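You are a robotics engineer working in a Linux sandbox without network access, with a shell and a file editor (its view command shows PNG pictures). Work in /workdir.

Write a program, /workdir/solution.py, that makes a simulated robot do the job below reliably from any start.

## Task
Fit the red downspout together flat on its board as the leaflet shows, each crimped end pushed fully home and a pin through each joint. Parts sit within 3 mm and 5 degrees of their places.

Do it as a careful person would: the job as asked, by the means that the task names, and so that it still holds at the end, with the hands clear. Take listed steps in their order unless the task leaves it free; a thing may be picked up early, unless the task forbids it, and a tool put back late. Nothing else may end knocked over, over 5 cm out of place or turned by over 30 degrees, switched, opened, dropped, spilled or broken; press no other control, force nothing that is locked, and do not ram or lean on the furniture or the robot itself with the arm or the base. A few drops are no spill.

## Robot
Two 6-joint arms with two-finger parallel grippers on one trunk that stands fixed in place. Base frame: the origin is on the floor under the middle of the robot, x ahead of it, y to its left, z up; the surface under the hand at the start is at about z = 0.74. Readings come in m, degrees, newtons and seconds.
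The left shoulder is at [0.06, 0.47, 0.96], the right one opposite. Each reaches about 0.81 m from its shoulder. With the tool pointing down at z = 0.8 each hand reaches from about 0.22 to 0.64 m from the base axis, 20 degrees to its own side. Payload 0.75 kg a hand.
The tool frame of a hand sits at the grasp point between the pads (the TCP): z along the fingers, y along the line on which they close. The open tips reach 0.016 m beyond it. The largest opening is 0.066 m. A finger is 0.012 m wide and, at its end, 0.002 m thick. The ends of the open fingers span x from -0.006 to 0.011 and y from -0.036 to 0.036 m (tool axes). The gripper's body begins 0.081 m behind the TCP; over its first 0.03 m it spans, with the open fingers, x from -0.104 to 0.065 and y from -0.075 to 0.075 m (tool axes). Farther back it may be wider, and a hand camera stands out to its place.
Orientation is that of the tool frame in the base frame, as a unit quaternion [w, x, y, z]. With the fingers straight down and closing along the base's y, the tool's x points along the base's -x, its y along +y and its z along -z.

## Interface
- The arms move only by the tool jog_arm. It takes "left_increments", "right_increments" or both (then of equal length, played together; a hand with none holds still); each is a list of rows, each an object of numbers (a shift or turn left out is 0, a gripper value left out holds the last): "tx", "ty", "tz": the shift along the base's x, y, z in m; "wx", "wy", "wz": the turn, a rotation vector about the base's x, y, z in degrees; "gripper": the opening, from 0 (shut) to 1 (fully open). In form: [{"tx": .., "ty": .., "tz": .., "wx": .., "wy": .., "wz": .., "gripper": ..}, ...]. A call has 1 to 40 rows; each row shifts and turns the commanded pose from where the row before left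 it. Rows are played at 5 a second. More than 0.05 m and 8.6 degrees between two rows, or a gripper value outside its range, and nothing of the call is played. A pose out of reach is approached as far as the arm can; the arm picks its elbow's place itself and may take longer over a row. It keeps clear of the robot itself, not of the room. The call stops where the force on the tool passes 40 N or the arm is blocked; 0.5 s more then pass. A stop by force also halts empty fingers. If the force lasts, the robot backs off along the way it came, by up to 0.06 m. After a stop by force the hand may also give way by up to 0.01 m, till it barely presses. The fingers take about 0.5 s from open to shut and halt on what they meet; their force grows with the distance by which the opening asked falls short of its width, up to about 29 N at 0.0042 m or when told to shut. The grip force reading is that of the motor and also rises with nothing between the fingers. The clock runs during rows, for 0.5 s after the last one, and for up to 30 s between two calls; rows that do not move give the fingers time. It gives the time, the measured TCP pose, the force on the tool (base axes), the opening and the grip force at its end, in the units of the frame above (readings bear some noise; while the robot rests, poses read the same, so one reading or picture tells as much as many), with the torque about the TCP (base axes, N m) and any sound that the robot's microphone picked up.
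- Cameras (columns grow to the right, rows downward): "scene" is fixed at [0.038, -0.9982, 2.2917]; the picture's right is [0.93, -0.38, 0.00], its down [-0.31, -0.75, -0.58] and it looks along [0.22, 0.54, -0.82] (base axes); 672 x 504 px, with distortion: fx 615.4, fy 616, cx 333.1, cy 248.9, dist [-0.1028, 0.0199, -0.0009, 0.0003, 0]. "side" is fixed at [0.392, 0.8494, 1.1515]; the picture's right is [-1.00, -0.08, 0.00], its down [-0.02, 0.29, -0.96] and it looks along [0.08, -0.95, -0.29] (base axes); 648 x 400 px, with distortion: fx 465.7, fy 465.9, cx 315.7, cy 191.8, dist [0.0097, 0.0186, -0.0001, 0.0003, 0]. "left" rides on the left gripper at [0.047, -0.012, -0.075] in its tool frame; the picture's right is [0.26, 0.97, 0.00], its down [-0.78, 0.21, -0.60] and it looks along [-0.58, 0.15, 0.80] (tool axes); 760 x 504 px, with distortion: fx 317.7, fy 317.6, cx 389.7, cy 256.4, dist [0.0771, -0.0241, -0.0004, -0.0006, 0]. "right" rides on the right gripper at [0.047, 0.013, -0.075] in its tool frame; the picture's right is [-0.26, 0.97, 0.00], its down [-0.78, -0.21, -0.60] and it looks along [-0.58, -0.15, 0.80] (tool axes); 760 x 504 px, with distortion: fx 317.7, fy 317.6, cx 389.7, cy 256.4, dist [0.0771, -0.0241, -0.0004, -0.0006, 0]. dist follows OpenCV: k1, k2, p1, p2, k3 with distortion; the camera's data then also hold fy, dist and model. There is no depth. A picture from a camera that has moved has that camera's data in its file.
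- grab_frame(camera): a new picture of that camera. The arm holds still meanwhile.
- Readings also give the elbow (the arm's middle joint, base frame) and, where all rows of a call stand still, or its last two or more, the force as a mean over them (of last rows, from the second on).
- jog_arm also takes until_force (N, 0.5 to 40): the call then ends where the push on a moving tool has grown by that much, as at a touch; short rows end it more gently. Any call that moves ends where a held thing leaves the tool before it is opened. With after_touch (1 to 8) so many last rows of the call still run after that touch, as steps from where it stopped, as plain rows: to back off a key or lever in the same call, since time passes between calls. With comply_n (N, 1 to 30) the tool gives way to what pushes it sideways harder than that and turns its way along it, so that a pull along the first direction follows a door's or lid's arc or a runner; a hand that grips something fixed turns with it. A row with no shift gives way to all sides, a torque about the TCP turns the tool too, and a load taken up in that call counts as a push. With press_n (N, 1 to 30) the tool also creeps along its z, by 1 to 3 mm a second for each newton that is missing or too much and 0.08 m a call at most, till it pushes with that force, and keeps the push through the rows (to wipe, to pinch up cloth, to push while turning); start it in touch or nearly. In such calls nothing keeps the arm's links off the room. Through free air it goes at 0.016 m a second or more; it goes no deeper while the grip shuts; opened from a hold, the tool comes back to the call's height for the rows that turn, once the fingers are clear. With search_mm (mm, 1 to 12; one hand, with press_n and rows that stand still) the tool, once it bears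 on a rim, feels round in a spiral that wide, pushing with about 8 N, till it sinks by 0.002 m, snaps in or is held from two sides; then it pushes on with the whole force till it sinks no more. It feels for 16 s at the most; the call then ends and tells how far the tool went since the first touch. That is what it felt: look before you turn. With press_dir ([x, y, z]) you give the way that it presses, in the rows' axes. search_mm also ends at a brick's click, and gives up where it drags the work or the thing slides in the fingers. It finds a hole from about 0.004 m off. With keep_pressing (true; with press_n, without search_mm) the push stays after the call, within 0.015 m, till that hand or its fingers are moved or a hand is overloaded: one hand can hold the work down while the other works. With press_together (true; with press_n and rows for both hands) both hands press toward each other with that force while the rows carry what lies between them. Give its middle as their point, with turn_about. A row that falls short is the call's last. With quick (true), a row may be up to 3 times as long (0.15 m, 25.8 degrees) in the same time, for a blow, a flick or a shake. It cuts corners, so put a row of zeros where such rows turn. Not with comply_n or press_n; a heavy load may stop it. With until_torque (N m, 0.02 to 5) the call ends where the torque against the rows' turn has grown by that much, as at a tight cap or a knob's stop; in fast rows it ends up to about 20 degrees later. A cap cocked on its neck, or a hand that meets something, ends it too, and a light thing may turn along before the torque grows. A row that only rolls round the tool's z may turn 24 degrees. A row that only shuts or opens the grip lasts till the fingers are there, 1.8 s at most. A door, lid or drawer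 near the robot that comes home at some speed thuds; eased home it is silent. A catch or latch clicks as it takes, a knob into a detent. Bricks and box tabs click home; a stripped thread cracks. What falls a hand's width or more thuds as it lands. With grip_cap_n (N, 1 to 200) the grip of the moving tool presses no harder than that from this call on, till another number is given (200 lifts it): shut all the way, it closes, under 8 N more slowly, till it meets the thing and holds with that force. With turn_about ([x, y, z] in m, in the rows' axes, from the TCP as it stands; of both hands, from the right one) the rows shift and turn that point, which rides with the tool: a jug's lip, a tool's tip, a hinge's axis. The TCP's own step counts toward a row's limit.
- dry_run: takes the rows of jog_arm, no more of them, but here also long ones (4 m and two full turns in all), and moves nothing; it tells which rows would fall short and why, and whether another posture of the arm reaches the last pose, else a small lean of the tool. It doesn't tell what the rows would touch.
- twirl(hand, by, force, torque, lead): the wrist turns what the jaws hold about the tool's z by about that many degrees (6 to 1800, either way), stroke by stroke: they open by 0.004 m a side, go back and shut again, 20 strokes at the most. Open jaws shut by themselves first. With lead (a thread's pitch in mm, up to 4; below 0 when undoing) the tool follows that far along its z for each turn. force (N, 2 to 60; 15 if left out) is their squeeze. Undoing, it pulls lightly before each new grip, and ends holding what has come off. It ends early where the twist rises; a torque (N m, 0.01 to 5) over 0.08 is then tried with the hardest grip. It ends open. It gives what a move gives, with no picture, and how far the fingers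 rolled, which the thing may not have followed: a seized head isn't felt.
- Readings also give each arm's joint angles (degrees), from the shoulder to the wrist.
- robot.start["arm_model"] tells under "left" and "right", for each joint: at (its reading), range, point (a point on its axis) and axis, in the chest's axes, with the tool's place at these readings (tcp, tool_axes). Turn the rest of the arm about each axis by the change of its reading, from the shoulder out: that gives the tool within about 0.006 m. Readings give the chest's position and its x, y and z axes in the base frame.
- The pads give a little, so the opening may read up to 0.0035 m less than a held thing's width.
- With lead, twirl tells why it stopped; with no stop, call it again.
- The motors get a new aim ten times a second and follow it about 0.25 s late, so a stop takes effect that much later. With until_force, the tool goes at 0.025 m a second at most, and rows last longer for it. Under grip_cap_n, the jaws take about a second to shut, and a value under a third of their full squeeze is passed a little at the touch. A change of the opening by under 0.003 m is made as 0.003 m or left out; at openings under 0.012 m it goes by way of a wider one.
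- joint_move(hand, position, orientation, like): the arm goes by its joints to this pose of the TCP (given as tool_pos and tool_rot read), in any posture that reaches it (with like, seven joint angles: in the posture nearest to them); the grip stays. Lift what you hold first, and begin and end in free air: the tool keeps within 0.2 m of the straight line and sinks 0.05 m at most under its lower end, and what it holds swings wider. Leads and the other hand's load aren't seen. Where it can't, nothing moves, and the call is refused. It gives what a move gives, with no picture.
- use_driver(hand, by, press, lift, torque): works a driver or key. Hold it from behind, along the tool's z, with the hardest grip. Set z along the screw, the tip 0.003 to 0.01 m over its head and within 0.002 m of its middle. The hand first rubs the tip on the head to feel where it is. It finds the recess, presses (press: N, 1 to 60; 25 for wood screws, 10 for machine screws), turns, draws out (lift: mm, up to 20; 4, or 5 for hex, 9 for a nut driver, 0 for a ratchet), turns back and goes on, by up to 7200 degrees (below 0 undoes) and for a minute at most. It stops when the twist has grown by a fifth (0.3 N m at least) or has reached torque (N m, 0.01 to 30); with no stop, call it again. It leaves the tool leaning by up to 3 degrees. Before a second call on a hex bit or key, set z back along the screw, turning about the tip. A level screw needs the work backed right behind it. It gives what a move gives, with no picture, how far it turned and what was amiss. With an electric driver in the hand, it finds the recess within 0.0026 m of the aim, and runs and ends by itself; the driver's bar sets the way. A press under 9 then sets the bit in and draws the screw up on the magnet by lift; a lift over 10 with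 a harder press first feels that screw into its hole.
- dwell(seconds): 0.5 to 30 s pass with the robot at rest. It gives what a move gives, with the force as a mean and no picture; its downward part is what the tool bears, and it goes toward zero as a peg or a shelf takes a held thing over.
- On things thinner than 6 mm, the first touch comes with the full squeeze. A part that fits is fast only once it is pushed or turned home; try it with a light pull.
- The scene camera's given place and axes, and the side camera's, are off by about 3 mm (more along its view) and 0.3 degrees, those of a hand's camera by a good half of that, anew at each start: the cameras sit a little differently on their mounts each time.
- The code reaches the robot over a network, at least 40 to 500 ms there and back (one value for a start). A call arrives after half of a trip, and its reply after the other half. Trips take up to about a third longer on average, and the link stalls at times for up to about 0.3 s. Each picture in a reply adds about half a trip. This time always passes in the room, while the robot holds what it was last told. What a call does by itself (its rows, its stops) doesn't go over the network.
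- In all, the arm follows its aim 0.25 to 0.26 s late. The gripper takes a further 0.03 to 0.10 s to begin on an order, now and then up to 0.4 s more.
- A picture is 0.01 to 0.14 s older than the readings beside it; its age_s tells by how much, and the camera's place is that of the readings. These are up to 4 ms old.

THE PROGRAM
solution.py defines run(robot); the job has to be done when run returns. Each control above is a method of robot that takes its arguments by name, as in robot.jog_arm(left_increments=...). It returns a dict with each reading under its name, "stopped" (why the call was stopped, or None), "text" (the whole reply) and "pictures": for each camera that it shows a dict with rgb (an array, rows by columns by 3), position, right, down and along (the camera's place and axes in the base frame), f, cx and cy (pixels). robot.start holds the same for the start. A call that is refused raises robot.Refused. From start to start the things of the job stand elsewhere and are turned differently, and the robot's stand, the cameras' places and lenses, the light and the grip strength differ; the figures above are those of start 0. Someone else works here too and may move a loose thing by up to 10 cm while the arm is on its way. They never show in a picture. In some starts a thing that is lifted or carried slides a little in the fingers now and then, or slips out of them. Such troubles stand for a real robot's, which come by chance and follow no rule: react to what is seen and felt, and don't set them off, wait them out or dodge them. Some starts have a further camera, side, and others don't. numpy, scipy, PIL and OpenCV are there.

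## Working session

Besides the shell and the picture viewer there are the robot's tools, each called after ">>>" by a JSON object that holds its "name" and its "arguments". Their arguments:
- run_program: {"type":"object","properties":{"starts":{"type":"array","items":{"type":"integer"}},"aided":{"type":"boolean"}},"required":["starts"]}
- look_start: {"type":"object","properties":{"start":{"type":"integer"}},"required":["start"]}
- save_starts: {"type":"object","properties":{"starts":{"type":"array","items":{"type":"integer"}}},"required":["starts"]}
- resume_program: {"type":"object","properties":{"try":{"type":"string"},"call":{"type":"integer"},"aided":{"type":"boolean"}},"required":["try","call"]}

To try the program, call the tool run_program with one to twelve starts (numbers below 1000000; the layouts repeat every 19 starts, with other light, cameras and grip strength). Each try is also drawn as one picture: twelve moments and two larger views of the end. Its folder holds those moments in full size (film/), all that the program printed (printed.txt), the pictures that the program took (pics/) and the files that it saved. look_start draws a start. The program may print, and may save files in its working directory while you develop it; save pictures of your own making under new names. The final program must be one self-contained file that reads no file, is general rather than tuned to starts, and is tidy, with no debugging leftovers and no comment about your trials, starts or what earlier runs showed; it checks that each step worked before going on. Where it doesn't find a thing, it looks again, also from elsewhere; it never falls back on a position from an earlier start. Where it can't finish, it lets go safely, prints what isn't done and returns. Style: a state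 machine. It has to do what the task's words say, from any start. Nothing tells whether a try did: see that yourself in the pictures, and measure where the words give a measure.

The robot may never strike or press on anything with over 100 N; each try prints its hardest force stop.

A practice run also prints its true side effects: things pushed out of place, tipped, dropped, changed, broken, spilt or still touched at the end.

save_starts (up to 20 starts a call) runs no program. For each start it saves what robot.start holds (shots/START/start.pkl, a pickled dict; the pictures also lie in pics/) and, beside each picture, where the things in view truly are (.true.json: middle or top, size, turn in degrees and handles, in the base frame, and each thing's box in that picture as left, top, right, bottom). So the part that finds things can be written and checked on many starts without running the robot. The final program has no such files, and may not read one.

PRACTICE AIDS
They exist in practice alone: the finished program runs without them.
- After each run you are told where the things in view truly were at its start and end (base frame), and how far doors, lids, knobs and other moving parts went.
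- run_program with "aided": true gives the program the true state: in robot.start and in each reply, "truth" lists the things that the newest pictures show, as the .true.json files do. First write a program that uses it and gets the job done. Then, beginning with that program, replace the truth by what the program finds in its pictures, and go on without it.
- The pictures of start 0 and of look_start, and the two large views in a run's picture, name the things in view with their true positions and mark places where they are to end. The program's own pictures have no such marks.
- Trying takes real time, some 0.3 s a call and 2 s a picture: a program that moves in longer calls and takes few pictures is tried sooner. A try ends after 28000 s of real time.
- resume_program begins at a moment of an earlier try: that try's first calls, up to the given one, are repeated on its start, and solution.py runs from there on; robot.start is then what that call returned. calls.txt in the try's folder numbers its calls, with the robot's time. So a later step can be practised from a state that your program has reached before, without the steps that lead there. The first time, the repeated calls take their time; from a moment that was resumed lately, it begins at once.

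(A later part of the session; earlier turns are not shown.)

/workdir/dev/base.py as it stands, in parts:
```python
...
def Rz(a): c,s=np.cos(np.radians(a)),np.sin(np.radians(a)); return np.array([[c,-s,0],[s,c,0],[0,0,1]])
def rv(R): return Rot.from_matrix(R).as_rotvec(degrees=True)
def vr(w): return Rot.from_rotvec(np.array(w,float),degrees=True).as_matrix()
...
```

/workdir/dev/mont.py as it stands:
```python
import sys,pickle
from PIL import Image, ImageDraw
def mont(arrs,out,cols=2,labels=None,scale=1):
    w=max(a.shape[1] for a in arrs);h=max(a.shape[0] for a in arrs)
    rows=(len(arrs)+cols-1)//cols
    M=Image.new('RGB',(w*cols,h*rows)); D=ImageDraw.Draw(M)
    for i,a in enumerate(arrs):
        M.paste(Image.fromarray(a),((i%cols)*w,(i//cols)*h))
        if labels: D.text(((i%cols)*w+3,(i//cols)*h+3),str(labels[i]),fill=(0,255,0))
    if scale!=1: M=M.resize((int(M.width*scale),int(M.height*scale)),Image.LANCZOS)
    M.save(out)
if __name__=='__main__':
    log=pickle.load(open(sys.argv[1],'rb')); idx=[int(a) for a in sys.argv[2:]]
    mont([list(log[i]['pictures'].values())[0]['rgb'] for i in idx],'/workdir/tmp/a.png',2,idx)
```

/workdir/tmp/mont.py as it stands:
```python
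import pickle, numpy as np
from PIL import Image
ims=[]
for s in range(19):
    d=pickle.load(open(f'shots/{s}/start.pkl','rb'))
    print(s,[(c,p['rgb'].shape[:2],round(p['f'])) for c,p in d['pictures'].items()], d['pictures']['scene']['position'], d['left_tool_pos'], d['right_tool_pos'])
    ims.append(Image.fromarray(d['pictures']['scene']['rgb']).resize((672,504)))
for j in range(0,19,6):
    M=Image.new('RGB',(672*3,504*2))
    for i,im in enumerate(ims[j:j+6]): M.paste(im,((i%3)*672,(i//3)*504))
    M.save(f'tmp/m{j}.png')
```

>>> {"name": "run_program", "arguments": {"starts": [9,14], "aided": true}}

```text
start 9: the program ran to its end; ended at 336 s after 153 calls; force stops 0; side effects: none; picture: runs/004_start9/film.png
truly, at the start (base frame, m): red elbow middle [0.346, 0.36, 0.792], turned -90.0 degrees; short red pipe middle [0.302, 0.247, 0.792], turned -175.0 degrees; red elbow middle [0.534, 0.343, 0.792], turned -15.0 degrees; long red pipe middle [0.585, -0.039, 0.792], turned -90.0 degrees; red elbow middle [0.549, -0.36, 0.792], turned -90.0 degrees; medium red pipe middle [0.385, -0.401, 0.792], turned 87.0 degrees; sheet pin middle [0.41, 0.256, 0.758], turned -44.0 degrees; sheet pin middle [0.45, 0.147, 0.758], turned 61.0 degrees; sheet pin middle [0.349, -0.167, 0.758], turned 157.0 degrees; sheet pin middle [0.343, -0.033, 0.758], turned -144.0 degrees; sheet pin middle [0.411, 0.062, 0.758], turned -178.0 degrees; downspout kit board middle [0.45, 0.0, 0.755], turned -90.0 degrees
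truly, at the end (base frame, m): red elbow middle [0.346, 0.36, 0.792], turned -90.0 degrees; short red pipe middle [0.302, 0.247, 0.792], turned -175.0 degrees; red elbow middle [0.534, 0.343, 0.792], turned -15.0 degrees; long red pipe middle [0.585, -0.039, 0.792], turned -90.0 degrees; red elbow middle [0.549, -0.36, 0.792], turned -90.0 degrees; medium red pipe middle [0.385, -0.401, 0.792], turned 87.0 degrees; sheet pin middle [0.41, 0.256, 0.758], turned -44.0 degrees; sheet pin middle [0.45, 0.147, 0.758], turned 61.0 degrees; sheet pin middle [0.349, -0.167, 0.758], turned 157.0 degrees; sheet pin middle [0.343, -0.033, 0.758], turned -144.0 degrees; sheet pin middle [0.411, 0.062, 0.758], turned -178.0 degrees
 err [-2.5718  3.9195  6.1568] [-0.9 -0.8  0.3] F [3.5, 3.2, 1.0] w 0.066 0.0 None 246.2
right [ 0.4311 -0.1425  0.9239] err [-3.174   0.9401 -1.0151] [ 0.7  0.9 -0.8] F [-7.1, -5.1, -1.1] w 0.066 0.0 None 251.1
right [ 0.4092 -0.0552  0.9074] err [-2.0966  1.7505 -1.6669] [ 0.3  0.9 -0.3] F [-7.6, -7.6, -0.7] w 0.066 0.0 None 254.1
right [ 0.3117 -0.1547  0.9607] err [ 0.9757  2.8142 -1.3245] [ 0.1  1.  -0.1] F [4.0, 4.5, 0.0] w 0.066 0.1 None 257.4
right [ 0.5208 -0.3859  0.9333] err [-2.9657  5.2287 -0.7098] [ 0.2  2.5 -0.4] F [-4.9, -0.6, -0.7] w 0.066 0.0 None 261.7
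right [ 0.293  -0.2859  0.9688] err [0.8706 2.2062 5.7341] [0.6 1.6 0.1] F [4.7, 1.9, 0.4] w 0.066 0.0 None 265.4
right [ 0.3156 -0.1328  0.9143] err [-2.1665 -4.2138  1.1934] [-0.7 -0.5 -0.6] F [-0.8, -4.4, 0.9] w 0.066 0.0 None 270.4
right [ 0.3504 -0.3461  0.9244] err [-5.8575  6.5996  5.6231] [ 0.8  0.2 -0.7] F [-3.8, -1.1, -1.0] w 0.066 0.0 None 274.2
right [ 0.393  -0.2686  0.9079] err [-3.7673  3.0243  5.9484] [-1.   1.7  0.2] F [0.1, 1.3, 2.5] w 0.066 0.2 None 280.2
right [ 0.4577 -0.0871  0.919 ] err [-4.8285  2.8609 -1.8431] [0.2 0.6 0.6] F [-3.8, -2.1, -0.4] w 0.066 0.1 None 286.1
right [ 0.314  -0.3448  0.9696] err [-3.865   6.1224  6.3473] [-0.1 -0.4  0.9] F [3.8, 2.5, 2.0] w 0.066 0.1 None 290.2
right [ 0.3818 -0.1141  0.9877] err [-2.9994 -0.6622  0.2947] [ 0.2  0.6 -0.6] F [-5.1, -5.8, -1.7] w 0.066 0.1 None 294.1
right [ 0.5557 -0.3793  0.9402] err [-3.3161  3.2845 -1.8031] [ 1.1  1.4 -0.6] F [-12.6, -2.8, -2.6] w 0.066 0.1 None 298.3
right [ 0.3826 -0.3462  0.9756] err [-1.3246  2.6068 -1.0599] [ 1.   0.8 -0. ] F [6.9, 2.5, 0.0] w 0.066 0.1 None 302.0
right [ 0.3558 -0.1374  0.8996] err [-1.335   3.6247  5.0093] [ 0.3  1.3 -0.2] F [1.1, 0.3, 1.7] w 0.066 0.0 None 306.2
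right [ 0.3092 -0.2073  0.9663] err [-3.078   4.7025  1.7023] [-0.   1.5  1.2] F [2.6, 3.6, -0.8] w 0.066 0.0 None 309.4
right [ 0.3053 -0.424   0.9433] err [-5.0701  3.5135  7.46  ] [1.1 0.8 0.6] F [3.3, 2.7, 0.5] w 0.066 0.2 None 312.9
right [ 0.4309 -0.3434  0.9488] err [-5.6124  0.045   0.1597] [ 1.   1.  -0.3] F [-6.4, -2.7, -2.5] w 0.066 0.1 None 316.2
right [ 0.3644 -0.2774  0.9655] err [-1.3276  1.3919  0.0506] [ 0.4  1.8 -0.5] F [4.5, 3.2, 1.0] w 0.066 0.1 None 319.6
right [ 0.3076 -0.3145  0.9259] err [-3.1021  3.4848  3.0903] [0.4 1.5 0.3] F [3.7, 3.4, 1.3] w 0.066 0.1 None 322.5
right [ 0.4134 -0.512   0.9809] err [-4.5661  6.7643  1.384 ] [0.7 2.9 0.3] F [-3.3, 2.5, 0.6] w 0.066 0.0 None 326.4

start 14: the program ran to its end; ended at 244 s after 153 calls; force stops 0; side effects: none; picture: runs/004_start14/film.png
truly, at the start (base frame, m): red elbow middle [0.396, 0.36, 0.792], turned -90.0 degrees; short red pipe middle [0.495, 0.046, 0.792], turned 171.0 degrees; red elbow middle [0.584, 0.343, 0.792], turned -15.0 degrees; long red pipe middle [0.635, -0.039, 0.792], turned -90.0 degrees; red elbow middle [0.599, -0.36, 0.792], turned -90.0 degrees; medium red pipe middle [0.369, -0.365, 0.792], turned 8.0 degrees; sheet pin middle [0.5, -0.056, 0.758], turned 78.0 degrees; sheet pin middle [0.387, 0.246, 0.758], turned -140.0 degrees; sheet pin middle [0.426, 0.169, 0.758], turned -5.0 degrees; sheet pin middle [0.403, -0.01, 0.758], turned 0.0 degrees; sheet pin middle [0.515, -0.111, 0.758], turned 6.0 degrees; downspout kit board middle [0.5, 0.0, 0.755], turned -90.0 degrees
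truly, at the end (base frame, m): red elbow middle [0.396, 0.36, 0.792], turned -90.0 degrees; short red pipe middle [0.495, 0.046, 0.792], turned 172.0 degrees; red elbow middle [0.542, 0.276, 0.792], turned -26.0 degrees; long red pipe middle [0.635, -0.039, 0.792], turned -90.0 degrees; red elbow middle [0.599, -0.36, 0.792], turned -90.0 degrees; medium red pipe middle [0.369, -0.365, 0.792], turned 8.0 degrees; sheet pin middle [0.498, -0.063, 0.759], turned 77.0 degrees; sheet pin middle [0.393, 0.251, 0.759], turned -140.0 degrees; sheet pin middle [0.434, 0.168, 0.759], turned -5.0 degrees; sheet pin middle [0.41, -0.01, 0.759], turned 0.0 degrees; sheet pin middle [0.507, -0.112, 0.759], turned 6.0 degrees
1  2.9 -0.6] F [-8.2, -2.0, -0.3] w 0.0659 0.1 None 180.2
right [ 0.3344 -0.2803  0.9688] err [ 1.2422 -2.9418  3.0341] [0.4 1.8 0.1] F [3.8, 2.0, 1.6] w 0.0659 0.0 None 182.9
right [ 0.3639 -0.1242  0.9143] err [-3.8239 -7.9118 -0.0066] [-0.5 -0.4 -0.5] F [-2.6, -5.7, -0.2] w 0.0659 0.0 None 186.6
right [ 0.4008 -0.3452  0.9244] err [-6.3338 -0.1863  2.8231] [ 0.8  0.4 -0.6] F [-6.3, -1.1, -1.3] w 0.0659 0.1 None 189.3
right [ 0.4366 -0.2669  0.9079] err [-1.9932 -0.0935  4.8484] [-0.8  1.8 -0. ] F [2.0, 0.9, 2.4] w 0.0659 0.2 None 194.2
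right [ 0.4272 -0.1068  0.9877] err [-1.8325 -5.5018 -2.5053] [ 0.4  1.  -0.2] F [-5.3, -5.9, -1.6] w 0.0659 0.1 None 198.5
right [ 0.4301 -0.3314  0.9756] err [ 0.6181 -1.6903 -1.3599] [ 0.8  0.6 -0.9] F [7.4, 1.8, 0.4] w 0.0659 0.0 None 200.9
right [ 0.3707 -0.1264  0.8996] err [-1.8266 -2.6443  6.2093] [ 0.6  1.2 -0.1] F [0.5, 1.1, 2.7] w 0.0659 0.1 None 203.6
right [ 0.3979 -0.2113  0.9663] err [-6.0073 -4.5816 -8.0977] [-0.9  3.3  0.1] F [-0.5, -0.3, -3.9] w 0.0659 0.0 None 205.5
right [ 0.3401 -0.3991  0.9433] err [-0.8947 -0.1916  4.16  ] [1.  0.8 0.7] F [4.4, 0.5, 0.6] w 0.0659 0.1 None 208.2
right [ 0.4873 -0.3559  0.9488] err [-2.484  -4.7629  2.1597] [ 1.1  1.4 -1.4] F [-8.1, -1.5, -0.7] w 0.0659 0.0 None 210.5
right [ 0.3949 -0.2591  0.9655] err [-0.9864 -2.8226 -2.0494] [ 0.8  1.7 -0.4] F [5.4, 2.8, 0.3] w 0.0659 0.1 None 212.4
right [ 0.4305 -0.3012  0.9259] err [-2.4425 -0.1276  0.7903] [-0.4  2.6  0. ] F [4.4, 2.6, 0.9] w 0.0659 0.0 None 215.5
right [ 0.4124 -0.3727  0.9692] err [-2.9825 -0.6193 -0.0567] [1.  1.  0.8] F [2.8, 1.3, -1.5] w 0.0659 0.1 None 219.6
right [ 0.4911 -0.3539  0.9004] err [-5.1513 -4.2009 -0.1784] [ 0.9  2.5 -0.6] F [-6.8, -1.8, -0.6] w 0.0659 0.1 None 222.9
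right [ 0.3402 -0.2171  0.9127] err [-1.5303 -4.9749 -0.2135] [ 0.2  1.6 -0.1] F [5.7, 3.3, -0.2] w 0.0659 0.0 None 225.2
right [ 0.399  -0.359   0.9923] err [-5.0597 -2.3184  1.5733] [ 1.1  1.  -0. ] F [-4.9, -1.1, -2.8] w 0.0659 0.0 None 227.2
right [ 0.3503 -0.2821  0.9296] err [ 1.0031 -4.3126  1.8359] [ 0.8  0.7 -0.2] F [4.8, 2.8, 0.4] w 0.0659 0.1 None 229.1
right [ 0.3578 -0.0862  0.9595] err [-0.8121 -8.3567 -1.9003] [-0.7 -0.5 -0.9] F [-2.2, -4.8, -1.1] w 0.0659 0.1 None 232.0
right [ 0.5393 -0.1728  0.9804] err [-3.3486 -0.2308 -1.9627] [ 0.7  2.2 -0.3] F [-10.4, -6.6, -2.8] w 0.0659 0.1 None 235.9
right [ 0.4602 -0.279   0.9323] err [ 0.1566 -0.1613 -5.5669] [ 0.5  2.5 -1. ] F [8.4, 4.6, -0.5] w 0.0659 0.0 None 238.0
```

```bash
cd /workdir; cat > dev/vis.py <<'E'
import sys; sys.path.insert(0,'/workdir/dev')
from base import *
import cv2
from mont import mont
ZB=.752
class Cam:
    def __init__(s,pic):
        s.rgb=pic['rgb']; s.K=np.array([[pic['f'],0,pic['cx']],[0,pic.get('fy',pic['f']),pic['cy']],[0,0,1.]]); s.d=np.array(pic.get('dist',np.zeros(5)),float)
        R=np.array([pic['right'],pic['down'],pic['along']],float).T; u,_,v=np.linalg.svd(R); s.R=u@v; s.t=np.array(pic['position'],float)
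        s.R0=s.R.copy(); s.t0=s.t.copy(); s.h,s.w=s.rgb.shape[:2]
    def proj(s,P,R=None,t=None):
        R=s.R if R is None else R; t=s.t if t is None else t
        c=(np.asarray(P)-t)@R; z=np.maximum(c[...,2],1e-4); x=c[...,0]/z; y=c[...,1]/z
        r2=np.minimum(x*x+y*y,2.6); k1,k2,p1,p2,k3=s.d; f=1+r2*(k1+r2*(k2+r2*k3))
        return np.stack([s.K[0,0]*(x*f+2*p1*x*y+p2*(r2+2*x*x))+s.K[0,2],s.K[1,1]*(y*f+p1*(r2+2*y*y)+2*p2*x*y)+s.K[1,2]],-1)
    def norm(s,uv):
        return cv2.undistortPointsIter(np.asarray(uv,np.float64).reshape(-1,1,2),s.K,s.d,None,None,(3,30,1e-9)).reshape(-1,2)
    def rays(s,uv):
        n=s.norm(uv); return np.c_[n,np.ones(len(n))]@s.R.T
    def hit(s,uv,z=ZB):
        r=s.rays(uv); return s.t+r*((z-s.t[2])/r[:,2])[:,None]
    def ortho(s,x0,x1,y0,y1,res,z=ZB,img=None):
        X,Y=np.meshgrid(np.arange(x0,x1,res),np.arange(y0,y1,res),indexing='ij')
        uv=s.proj(np.stack([X,Y,np.full_like(X,z)],-1)).astype(np.float32)
        return cv2.remap(s.rgb if img is None else img,uv[...,0],uv[...,1],cv2.INTER_LINEAR)
E
cat > tmp/t.py <<'E'
import sys; sys.path.insert(0,'/workdir/dev')
from vis import *
log=pickle.load(open('runs/004_start9/log.pkl','rb'))
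mont([Cam(log[i]['pic']).ortho(.24,.66,-.48,.48,.001) for i in (0,1,2,3,4,5,40,41)],'tmp/a.png',2)
E
python3 tmp/t.py
```

```text
(no output)
```

View /workdir/tmp/a.png

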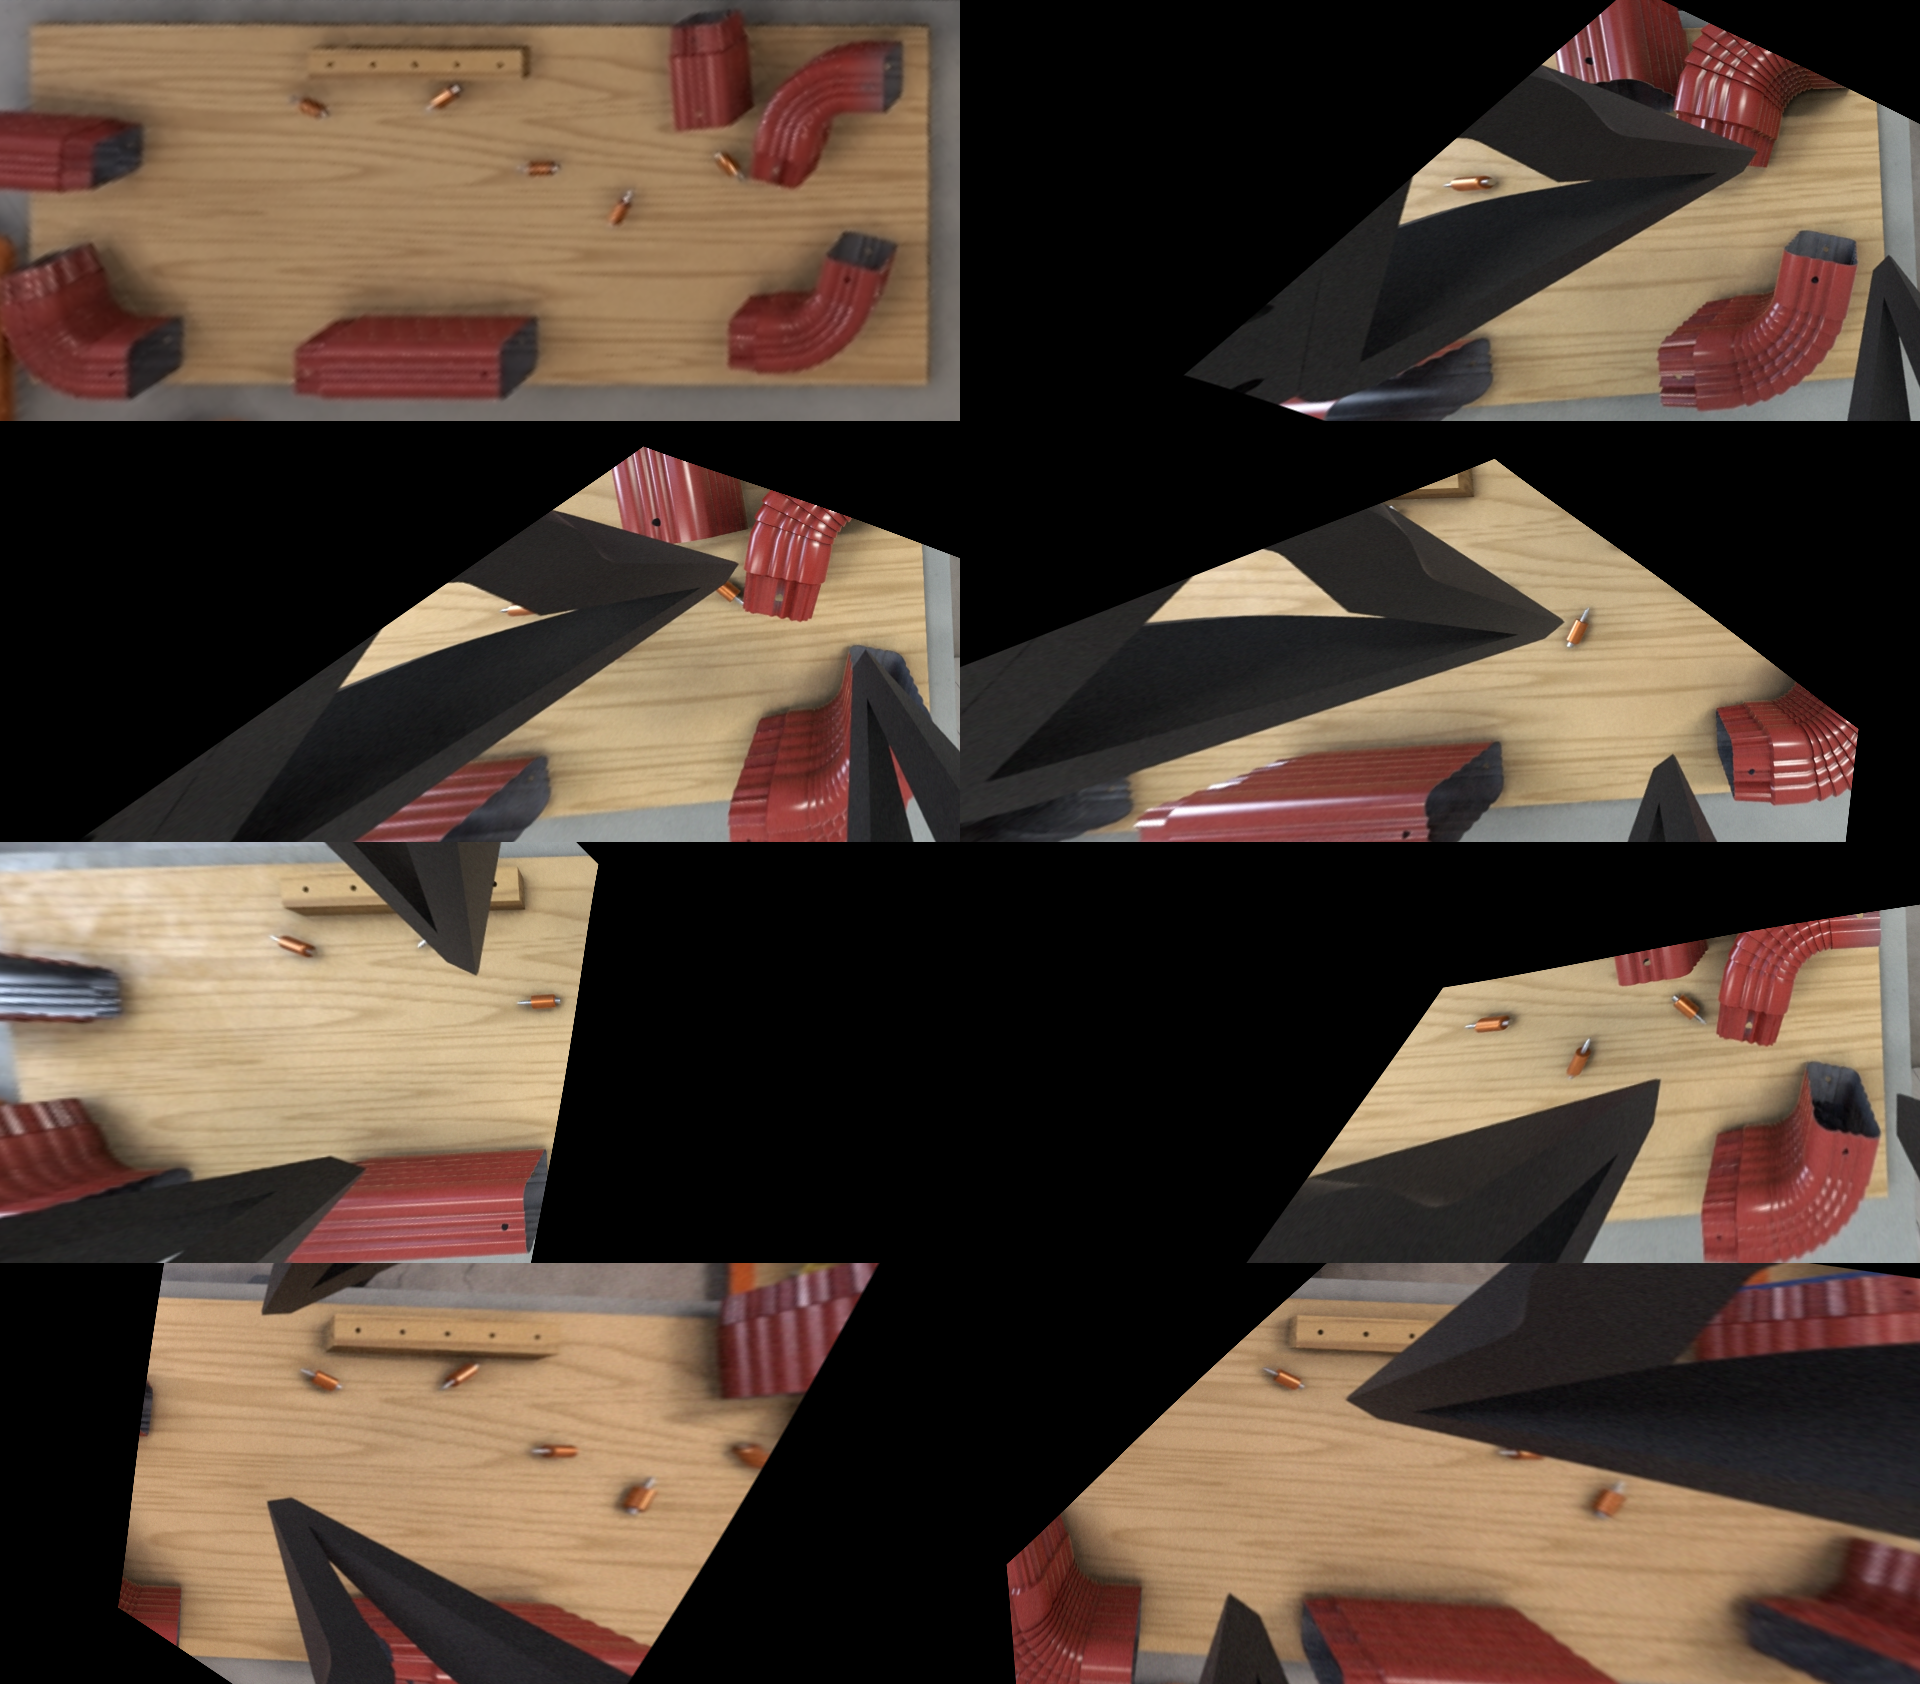

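```bash
cd /workdir; cat > tmp/t.py <<'E'
import sys; sys.path.insert(0,'/workdir/dev')
from vis import *
def woodmask(rgb):
    f=cv2.GaussianBlur(rgb,(0,0),1.2).astype(np.float32)+1
    a=np.log(f[...,0]/f[...,1]); b=np.log(f[...,1]/f[...,2])
    return (a>.03)&(a<.42)&(b>.18)&(b<.85)&(a<b*.95)&(f[...,1]>45)
def band(c,x0,x1,y0,y1,res=.001,s1=1,s2=4):
    m=cv2.erode(woodmask(c.rgb).astype(np.uint8),np.ones((5,5),np.uint8)).astype(np.float32)
    g=np.log(c.rgb.astype(np.float32).sum(2)+3)
    G=c.ortho(x0,x1,y0,y1,res,img=g); M=(c.ortho(x0,x1,y0,y1,res,img=m)>.99).astype(np.float32)
    bl=lambda s: cv2.GaussianBlur(G*M,(0,0),s)/(cv2.GaussianBlur(M,(0,0),s)+1e-6)
    return (bl(s1)-bl(s2))*M,M
out=[]
for run,x in(('004_start9',0),('004_start14',.05)):
  log=pickle.load(open(f'runs/{run}/log.pkl','rb'))
  for i in (0,4,40,45):
    B,M=band(Cam(log[i]['pic']),.24+x,.66+x,-.48,.48)
    out.append(np.repeat((np.clip(128+B*1500,0,255)*M).astype(np.uint8)[...,None],3,2))
mont(out,'tmp/a.png',2)
E
python3 tmp/t.py
```

```text
(no output)
```

View /workdir/tmp/a.png

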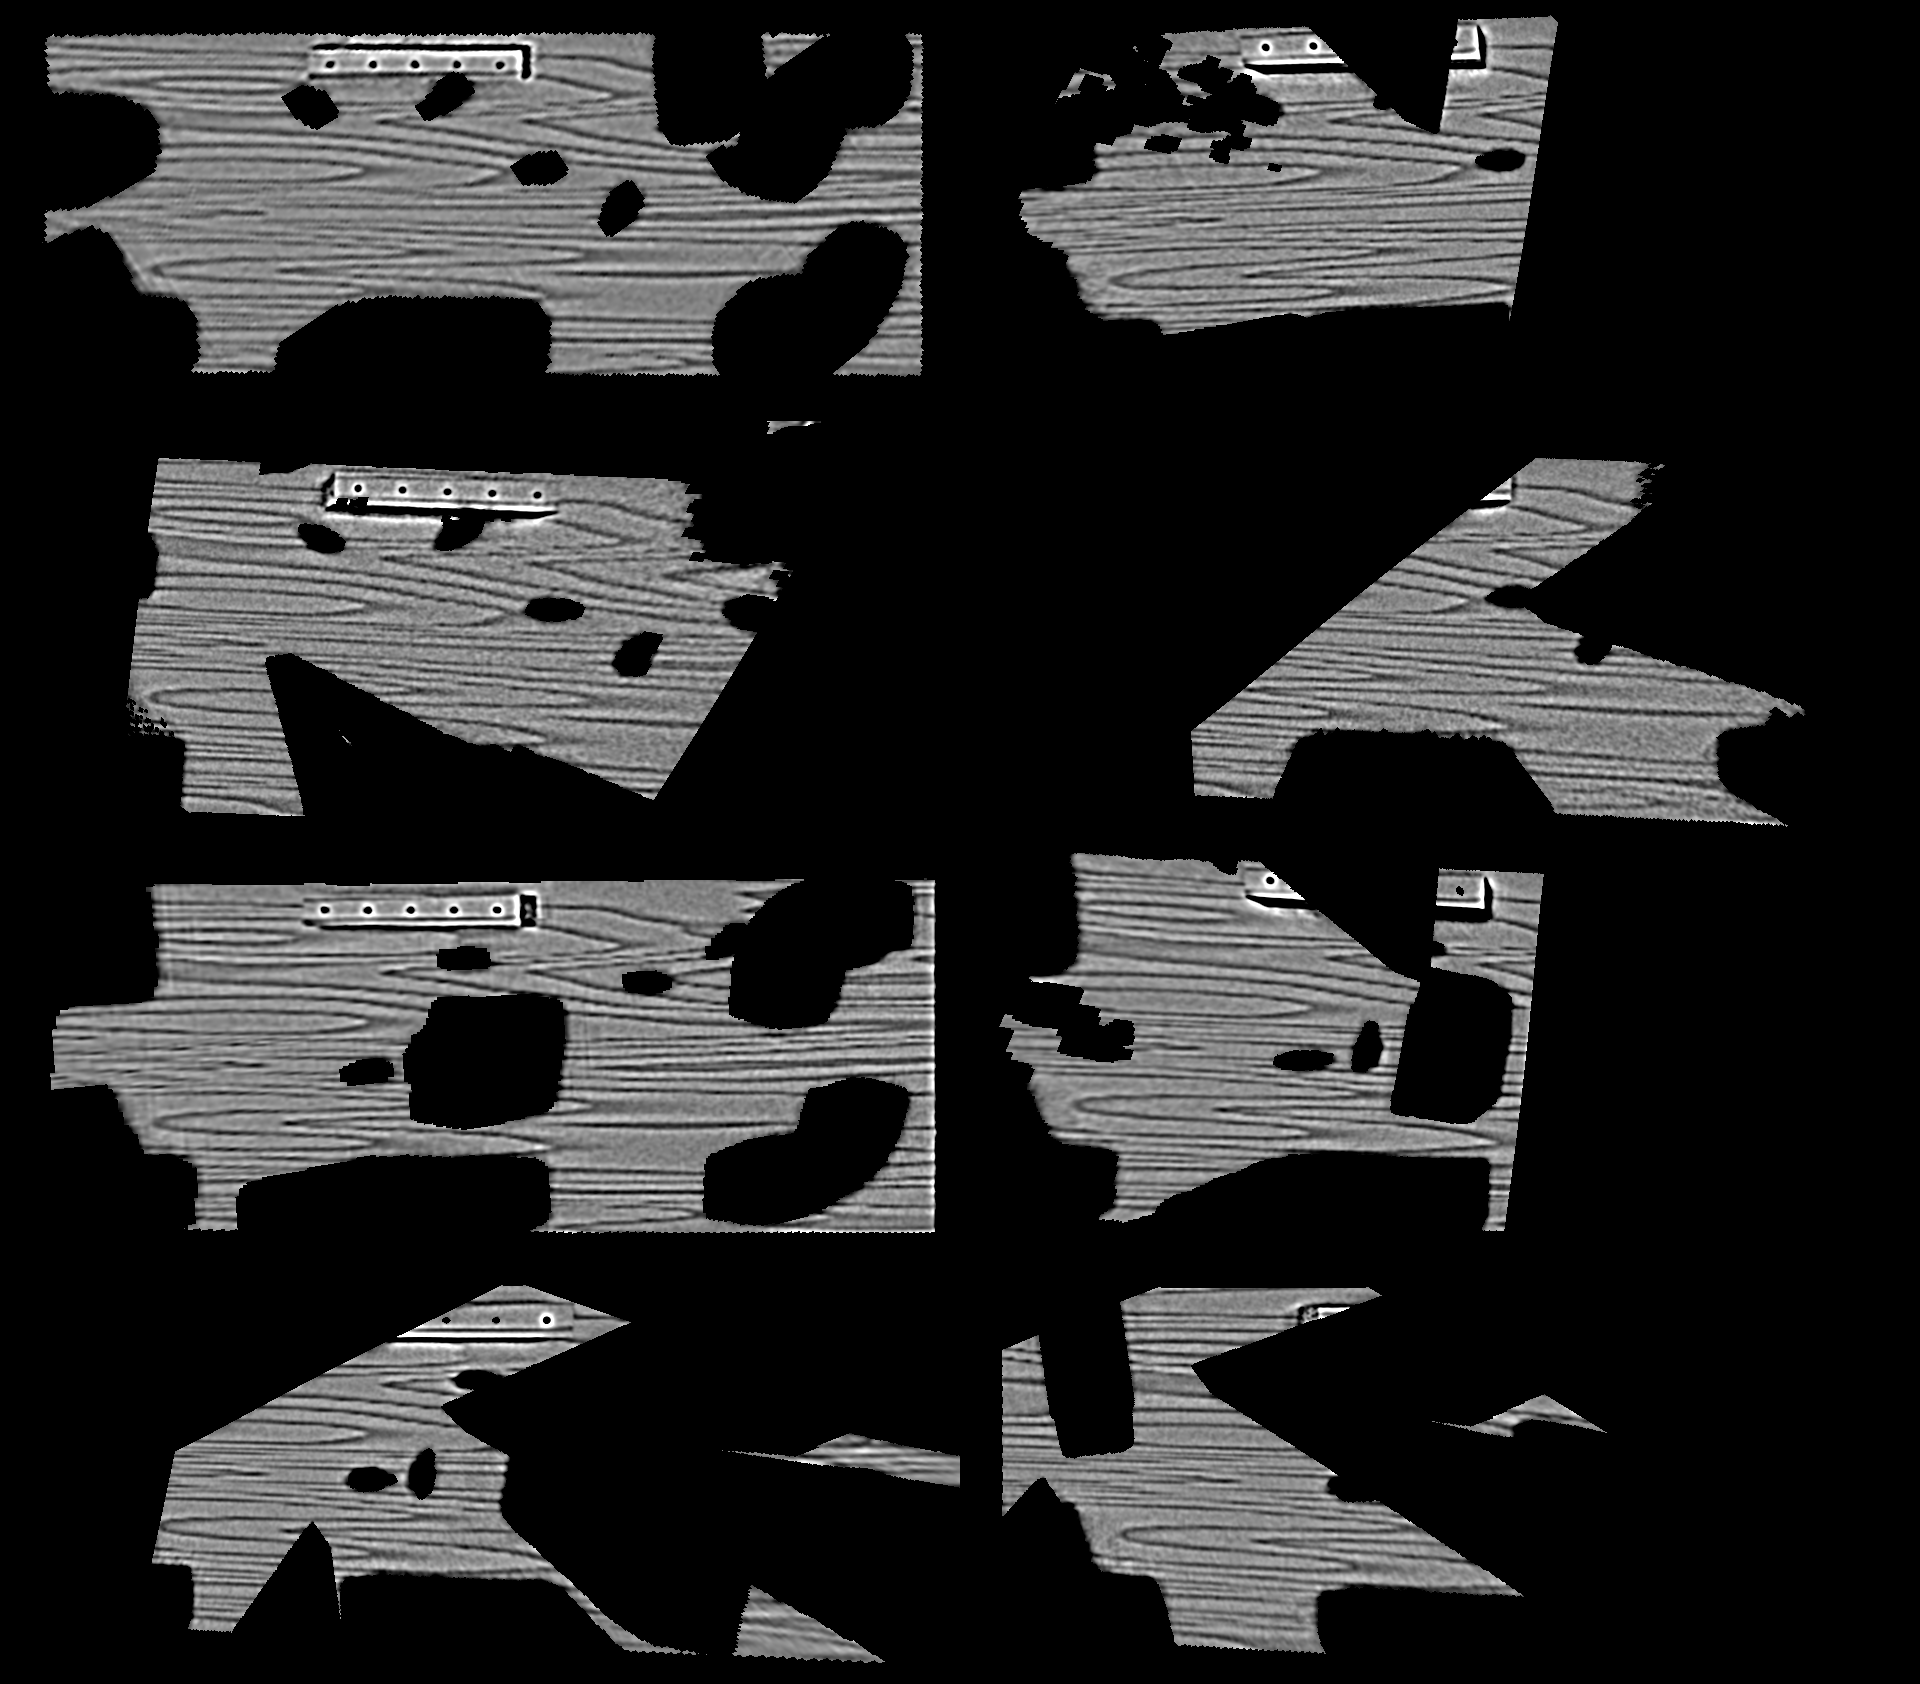

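```bash
cd /workdir; cat > dev/grain.py <<'E'
from vis import *
import json,glob
RES=.001
GX,GY=np.meshgrid(np.arange(-.19,.19,RES),np.arange(-.46,.46,RES),indexing='ij')
INSIDE=(abs(GX)<.174)&(abs(GY)<.444)&~((GX<-.108)&(GY>-.20)&(GY<.08))
def woodmask(rgb):
    f=cv2.GaussianBlur(rgb,(0,0),1.2).astype(np.float32)+1
    a=np.log(f[...,0]/f[...,1]); b=np.log(f[...,1]/f[...,2])
    return (a>.03)&(a<.42)&(b>.18)&(b<.85)&(a<b*.95)&(f[...,1]>45)
def to_board(c,B):
    """express cam in the board frame (x,y,yaw)"""
    Rb=Rz(B[2]); o=np.array([B[0],B[1],0]); c.R=Rb.T@c.R; c.t=Rb.T@(c.t-o); c.R0=c.R.copy(); c.t0=c.t.copy(); return c
def band(c,inside=True,s1=1,s2=4):
    if not hasattr(c,'g'):
        c.m=cv2.erode(woodmask(c.rgb).astype(np.uint8),np.ones((5,5),np.uint8),borderValue=0).astype(np.float32)
        c.g=np.log(c.rgb.astype(np.float32).sum(2)+3)
    P=np.stack([GX,GY,np.full_like(GX,ZB)],-1); uv=c.proj(P).astype(np.float32)
    d=P-c.t; dist=np.linalg.norm(d,axis=2); foot=dist*dist/(c.t[2]-ZB)/c.K[0,0]
    G=cv2.remap(c.g,uv[...,0],uv[...,1],cv2.INTER_CUBIC); M=(cv2.remap(c.m,uv[...,0],uv[...,1],cv2.INTER_LINEAR)>.99)&(foot<.005)&(d@c.R[:,2]>.4*dist)
    if inside: M&=INSIDE
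    M=M.astype(np.float32)
    bl=lambda s: cv2.GaussianBlur(G*M,(0,0),s)/(cv2.GaussianBlur(M,(0,0),s)+1e-6)
    B=(bl(s1)-bl(s2)); M=cv2.erode(M,np.ones((3,3),np.uint8))
    sd=np.sqrt(cv2.GaussianBlur(B*B*M,(0,0),14)/(cv2.GaussianBlur(M,(0,0),14)+1e-6)+.004**2)
    return np.clip(B/sd,-2.5,2.5)*M,M,foot
def samp(img,P):
    n=len(P); k=(-n)%200
    u=np.r_[(P[:,1]-GY[0,0])/RES,np.zeros(k)].astype(np.float32).reshape(-1,200); v=np.r_[(P[:,0]-GX[0,0])/RES,np.zeros(k)].astype(np.float32).reshape(-1,200)
    o=cv2.remap(img,u,v,cv2.INTER_LINEAR); return o.reshape(n+k,-1)[:n]
class Map:
    def __init__(s): s.S=np.zeros(GX.shape,np.float32); s.W=np.zeros(GX.shape,np.float32)
    def add(s,c,w=1):
        B,M,foot=band(c); W=(M*w/(1+(foot/.001)**2)).astype(np.float32); s.S+=B*W; s.W+=W
    def finish(s):
        s.B=(s.S/(s.W+1e-6)).astype(np.float32); s.M=(s.W>1e-4).astype(np.float32); s.lv={}
        for sg in(0,1.5):
            b=cv2.GaussianBlur(s.B,(0,0),sg) if sg else s.B
            gx,gy=np.gradient(b,RES); s.lv[sg]=np.dstack([b,gx,gy,cv2.erode(s.M,np.ones((3,3),np.uint8))]).astype(np.float32)
    def refine(s,c,st=.008,sr=4,its=((1.5,8),(0,10))):
        B,M,foot=band(c); k=M>0; k[1::2]=False; k[:,1::2]=False
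        if k.sum()<300: return 0,None
        P=np.c_[GX[k],GY[k],np.full(k.sum(),ZB)]; rc=(P-c.t)@c.R; v=B[k]; w0=1/(1+(foot[k]/.002)**2)
        for sg,n in its:
            for it in range(n):
                r=rc@c.R.T; lam=(ZB-c.t[2])/r[:,2]; d=r*lam[:,None]; P=c.t+d
                m=samp(s.lv[sg],P); w=w0*(m[:,3]>.99)
                if w.sum()<50: return 0,None
                g=np.c_[m[:,1],m[:,2],-(m[:,1]*r[:,0]+m[:,2]*r[:,1])/r[:,2]]
                gain=(w*v*m[:,0]).sum()/(w*m[:,0]**2).sum(); gain=max(gain,.3)
                e=v-gain*m[:,0]; J=np.c_[g,np.cross(d,g)]*gain
                w=w/(1+e*e)/.5**2/12
                H=(J*w[:,None]).T@J; b=(J*w[:,None]).T@e
                pr=np.r_[[1/st**2]*3,[1/np.radians(sr)**2]*3]; x0=np.r_[c.t-c.t0,np.radians(rv(c.R@c.R0.T))]
                x=np.linalg.solve(H+np.diag(pr),b-pr*x0)*1.3
                c.t=c.t+x[:3]; c.R=vr(np.degrees(x[3:]))@c.R
        w=w0*(m[:,3]>.99); ncc=(w*v*m[:,0]).sum()/np.sqrt((w*v*v).sum()*(w*m[:,0]**2).sum())
        return ncc,np.linalg.inv(H+np.diag(pr))
    def search(s,c,yaws=np.arange(-9,9.1,1.5),tilts=(-4,0,4),rng=20,top=4):
        B,M,foot=band(c,False); k=(M>0)&(foot<.003)&~((GX<-.09)&(GY>-.21)&(GY<.09)); 
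        if k.sum()<1500: return 0,None
        P=np.c_[GX[k],GY[k],np.full(k.sum(),ZB)][::2]; v=B[k][::2]; rc=(P-c.t)@c.R; ctr=np.median(P,0)
        ref=np.pad(cv2.resize(s.B,None,fx=.5,fy=.5,interpolation=cv2.INTER_AREA),rng); H,W=ref.shape[0]-2*rng,ref.shape[1]-2*rng
        R0,t0=c.R.copy(),c.t.copy(); cands=[]
        for a in tilts:
          for b in tilts:
            for y in yaws:
                D=vr([a,b,y]); R=D@R0; t=ctr+D@(t0-ctr); r=rc@R.T; Q=t+r*((ZB-t[2])/r[:,2])[:,None]
                i=((Q[:,0]-GX[0,0])/.002+.25).astype(int); j=((Q[:,1]-GY[0,0])/.002+.25).astype(int); g=(i>=0)&(i<H)&(j>=0)&(j<W)
                T=np.bincount(i[g]*W+j[g],v[g],H*W).reshape(H,W).astype(np.float32)
                i0,i1,j0,j1=i[g].min(),i[g].max()+1,j[g].min(),j[g].max()+1
                C=cv2.matchTemplate(ref[i0:i1+2*rng,j0:j1+2*rng],T[i0:i1,j0:j1],cv2.TM_CCORR); u=np.unravel_index(C.argmax(),C.shape)
                cands.append((C.max(),R,t+[(u[0]-rng)*.002,(u[1]-rng)*.002,0]))
        cands.sort(key=lambda a:-a[0]); best=(0,None,R0,t0)
        for sc,R,t in cands[:top]:
            c.R,c.t=R,t; s.refine(c); ncc,cov=s.refine(c)
            if ncc>best[0]: best=(ncc,cov,c.R,c.t)
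            if ncc>.75: break
        c.R,c.t=best[2:]; return best[:2]
def board_of(s):
    t=[t for t in json.load(open(f'/workdir/shots/{s%19}/pics/000_scene.true.json'))['things'] if 'board' in t['name']][0]
    return (t['centre'][0],t['centre'][1],t['yaw']+90)
def show(m,out): cv2.imwrite(out,cv2.resize(np.clip(128+m.B*50,0,255).astype(np.uint8),None,fx=2,fy=2))
E
cat > tmp/t.py <<'E'
import sys; sys.path.insert(0,'/workdir/dev')
from grain import *
cs=[to_board(Cam(pickle.load(open(f'shots/{s}/start.pkl','rb'))['pictures']['scene']),board_of(s)) for s in range(19)]
m=Map(); m.add(cs[2]); m.finish()
for s,c in enumerate(cs):
    ncc,_=m.search(c,yaws=(-1,0,1),tilts=(0,),rng=12) if s!=2 else (1,0)
    print(s,round(ncc,2),(c.t-c.t0)*1e3,rv(c.R@c.R0.T)); c.ncc=ncc
for rep in range(3):
    m=Map()
    for c in cs:
        if c.ncc>.5: m.add(c)
    m.finish()
    for s,c in enumerate(cs):
        c.ncc,_=m.refine(c,.004,.4) if c.ncc>.5 else m.search(c,yaws=(-1,0,1),tilts=(0,),rng=12)
print([round(c.ncc,2) for c in cs])
show(m,'tmp/a.png'); pickle.dump(m,open('dev/map0.pkl','wb'))
o=np.median([c.ortho(-.2,.2,-.47,.47,.0005) for c in cs],0).astype(np.uint8); cv2.imwrite('tmp/b.png',o[...,::-1])
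E
time python3 tmp/t.py
```

```text
0 0 [0. 0. 0.] [0. 0. 0.]
1 0.88 [ 2.0659 -9.3564 -6.2282] [-0.2691 -0.1124  0.236 ]
2 1 [0. 0. 0.] [0. 0. 0.]
3 0.91 [ 4.2907 -2.8298 -5.851 ] [-0.2713 -0.0869 -0.6681]
4 0.93 [ 2.9437 -5.155  -1.5504] [-0.0211 -0.0544 -0.2712]
5 0.9 [ 1.1888 -5.8475 -0.6731] [-0.4248  0.0124 -0.0016]
6 0.91 [ 0.1974 -1.2578 -4.9582] [ 0.0156 -0.0521  0.293 ]
7 0.91 [ 1.5512 -3.0926 -3.0427] [-0.0194  0.2297  0.0844]
8 0.93 [ 6.6995 -5.6104  2.9135] [-0.0419  0.3552 -0.0491]
9 0.94 [ 3.0081  1.8689 -3.3961] [-0.1987 -0.0686  0.1174]
10 0.94 [ 4.1829 -2.0271 -6.2571] [-0.3466 -0.1467  0.1201]
11 0.91 [ 0.3693 -5.6612  4.615 ] [-0.0178 -0.1589  0.0937]
12 0.89 [ 4.8064 -7.3147 -5.9941] [-0.1254 -0.154  -0.0711]
13 0.95 [-3.9718 -0.6611 -6.5308] [-0.2795 -0.3576  0.0335]
14 0.93 [-0.9006 -9.5529 -5.6569] [-0.1771  0.0621 -0.0407]
15 0.93 [ 4.6873 -6.7399 -1.3271] [-0.1623 -0.144  -0.099 ]
16 0.94 [ 2.9522 -1.845  -0.3462] [-0.0116  0.0194 -0.0617]
17 0.9 [ 2.3716 -4.134   0.3948] [-0.0442  0.1427 -0.0734]
18 0.93 [2.0306 1.5914 0.0528] [ 0.0016  0.5578 -0.1061]
[0, np.float64(0.92), np.float64(0.96), np.float64(0.94), np.float64(0.95), np.float64(0.91), np.float64(0.95), np.float64(0.94), np.float64(0.96), np.float64(0.96), np.float64(0.96), np.float64(0.95), np.float64(0.92), np.float64(0.97), np.float64(0.96), np.float64(0.97), np.float64(0.96), np.float64(0.94), np.float64(0.95)]
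real	0m15.385s
user	0m14.511s
sys	0m1.583s
```

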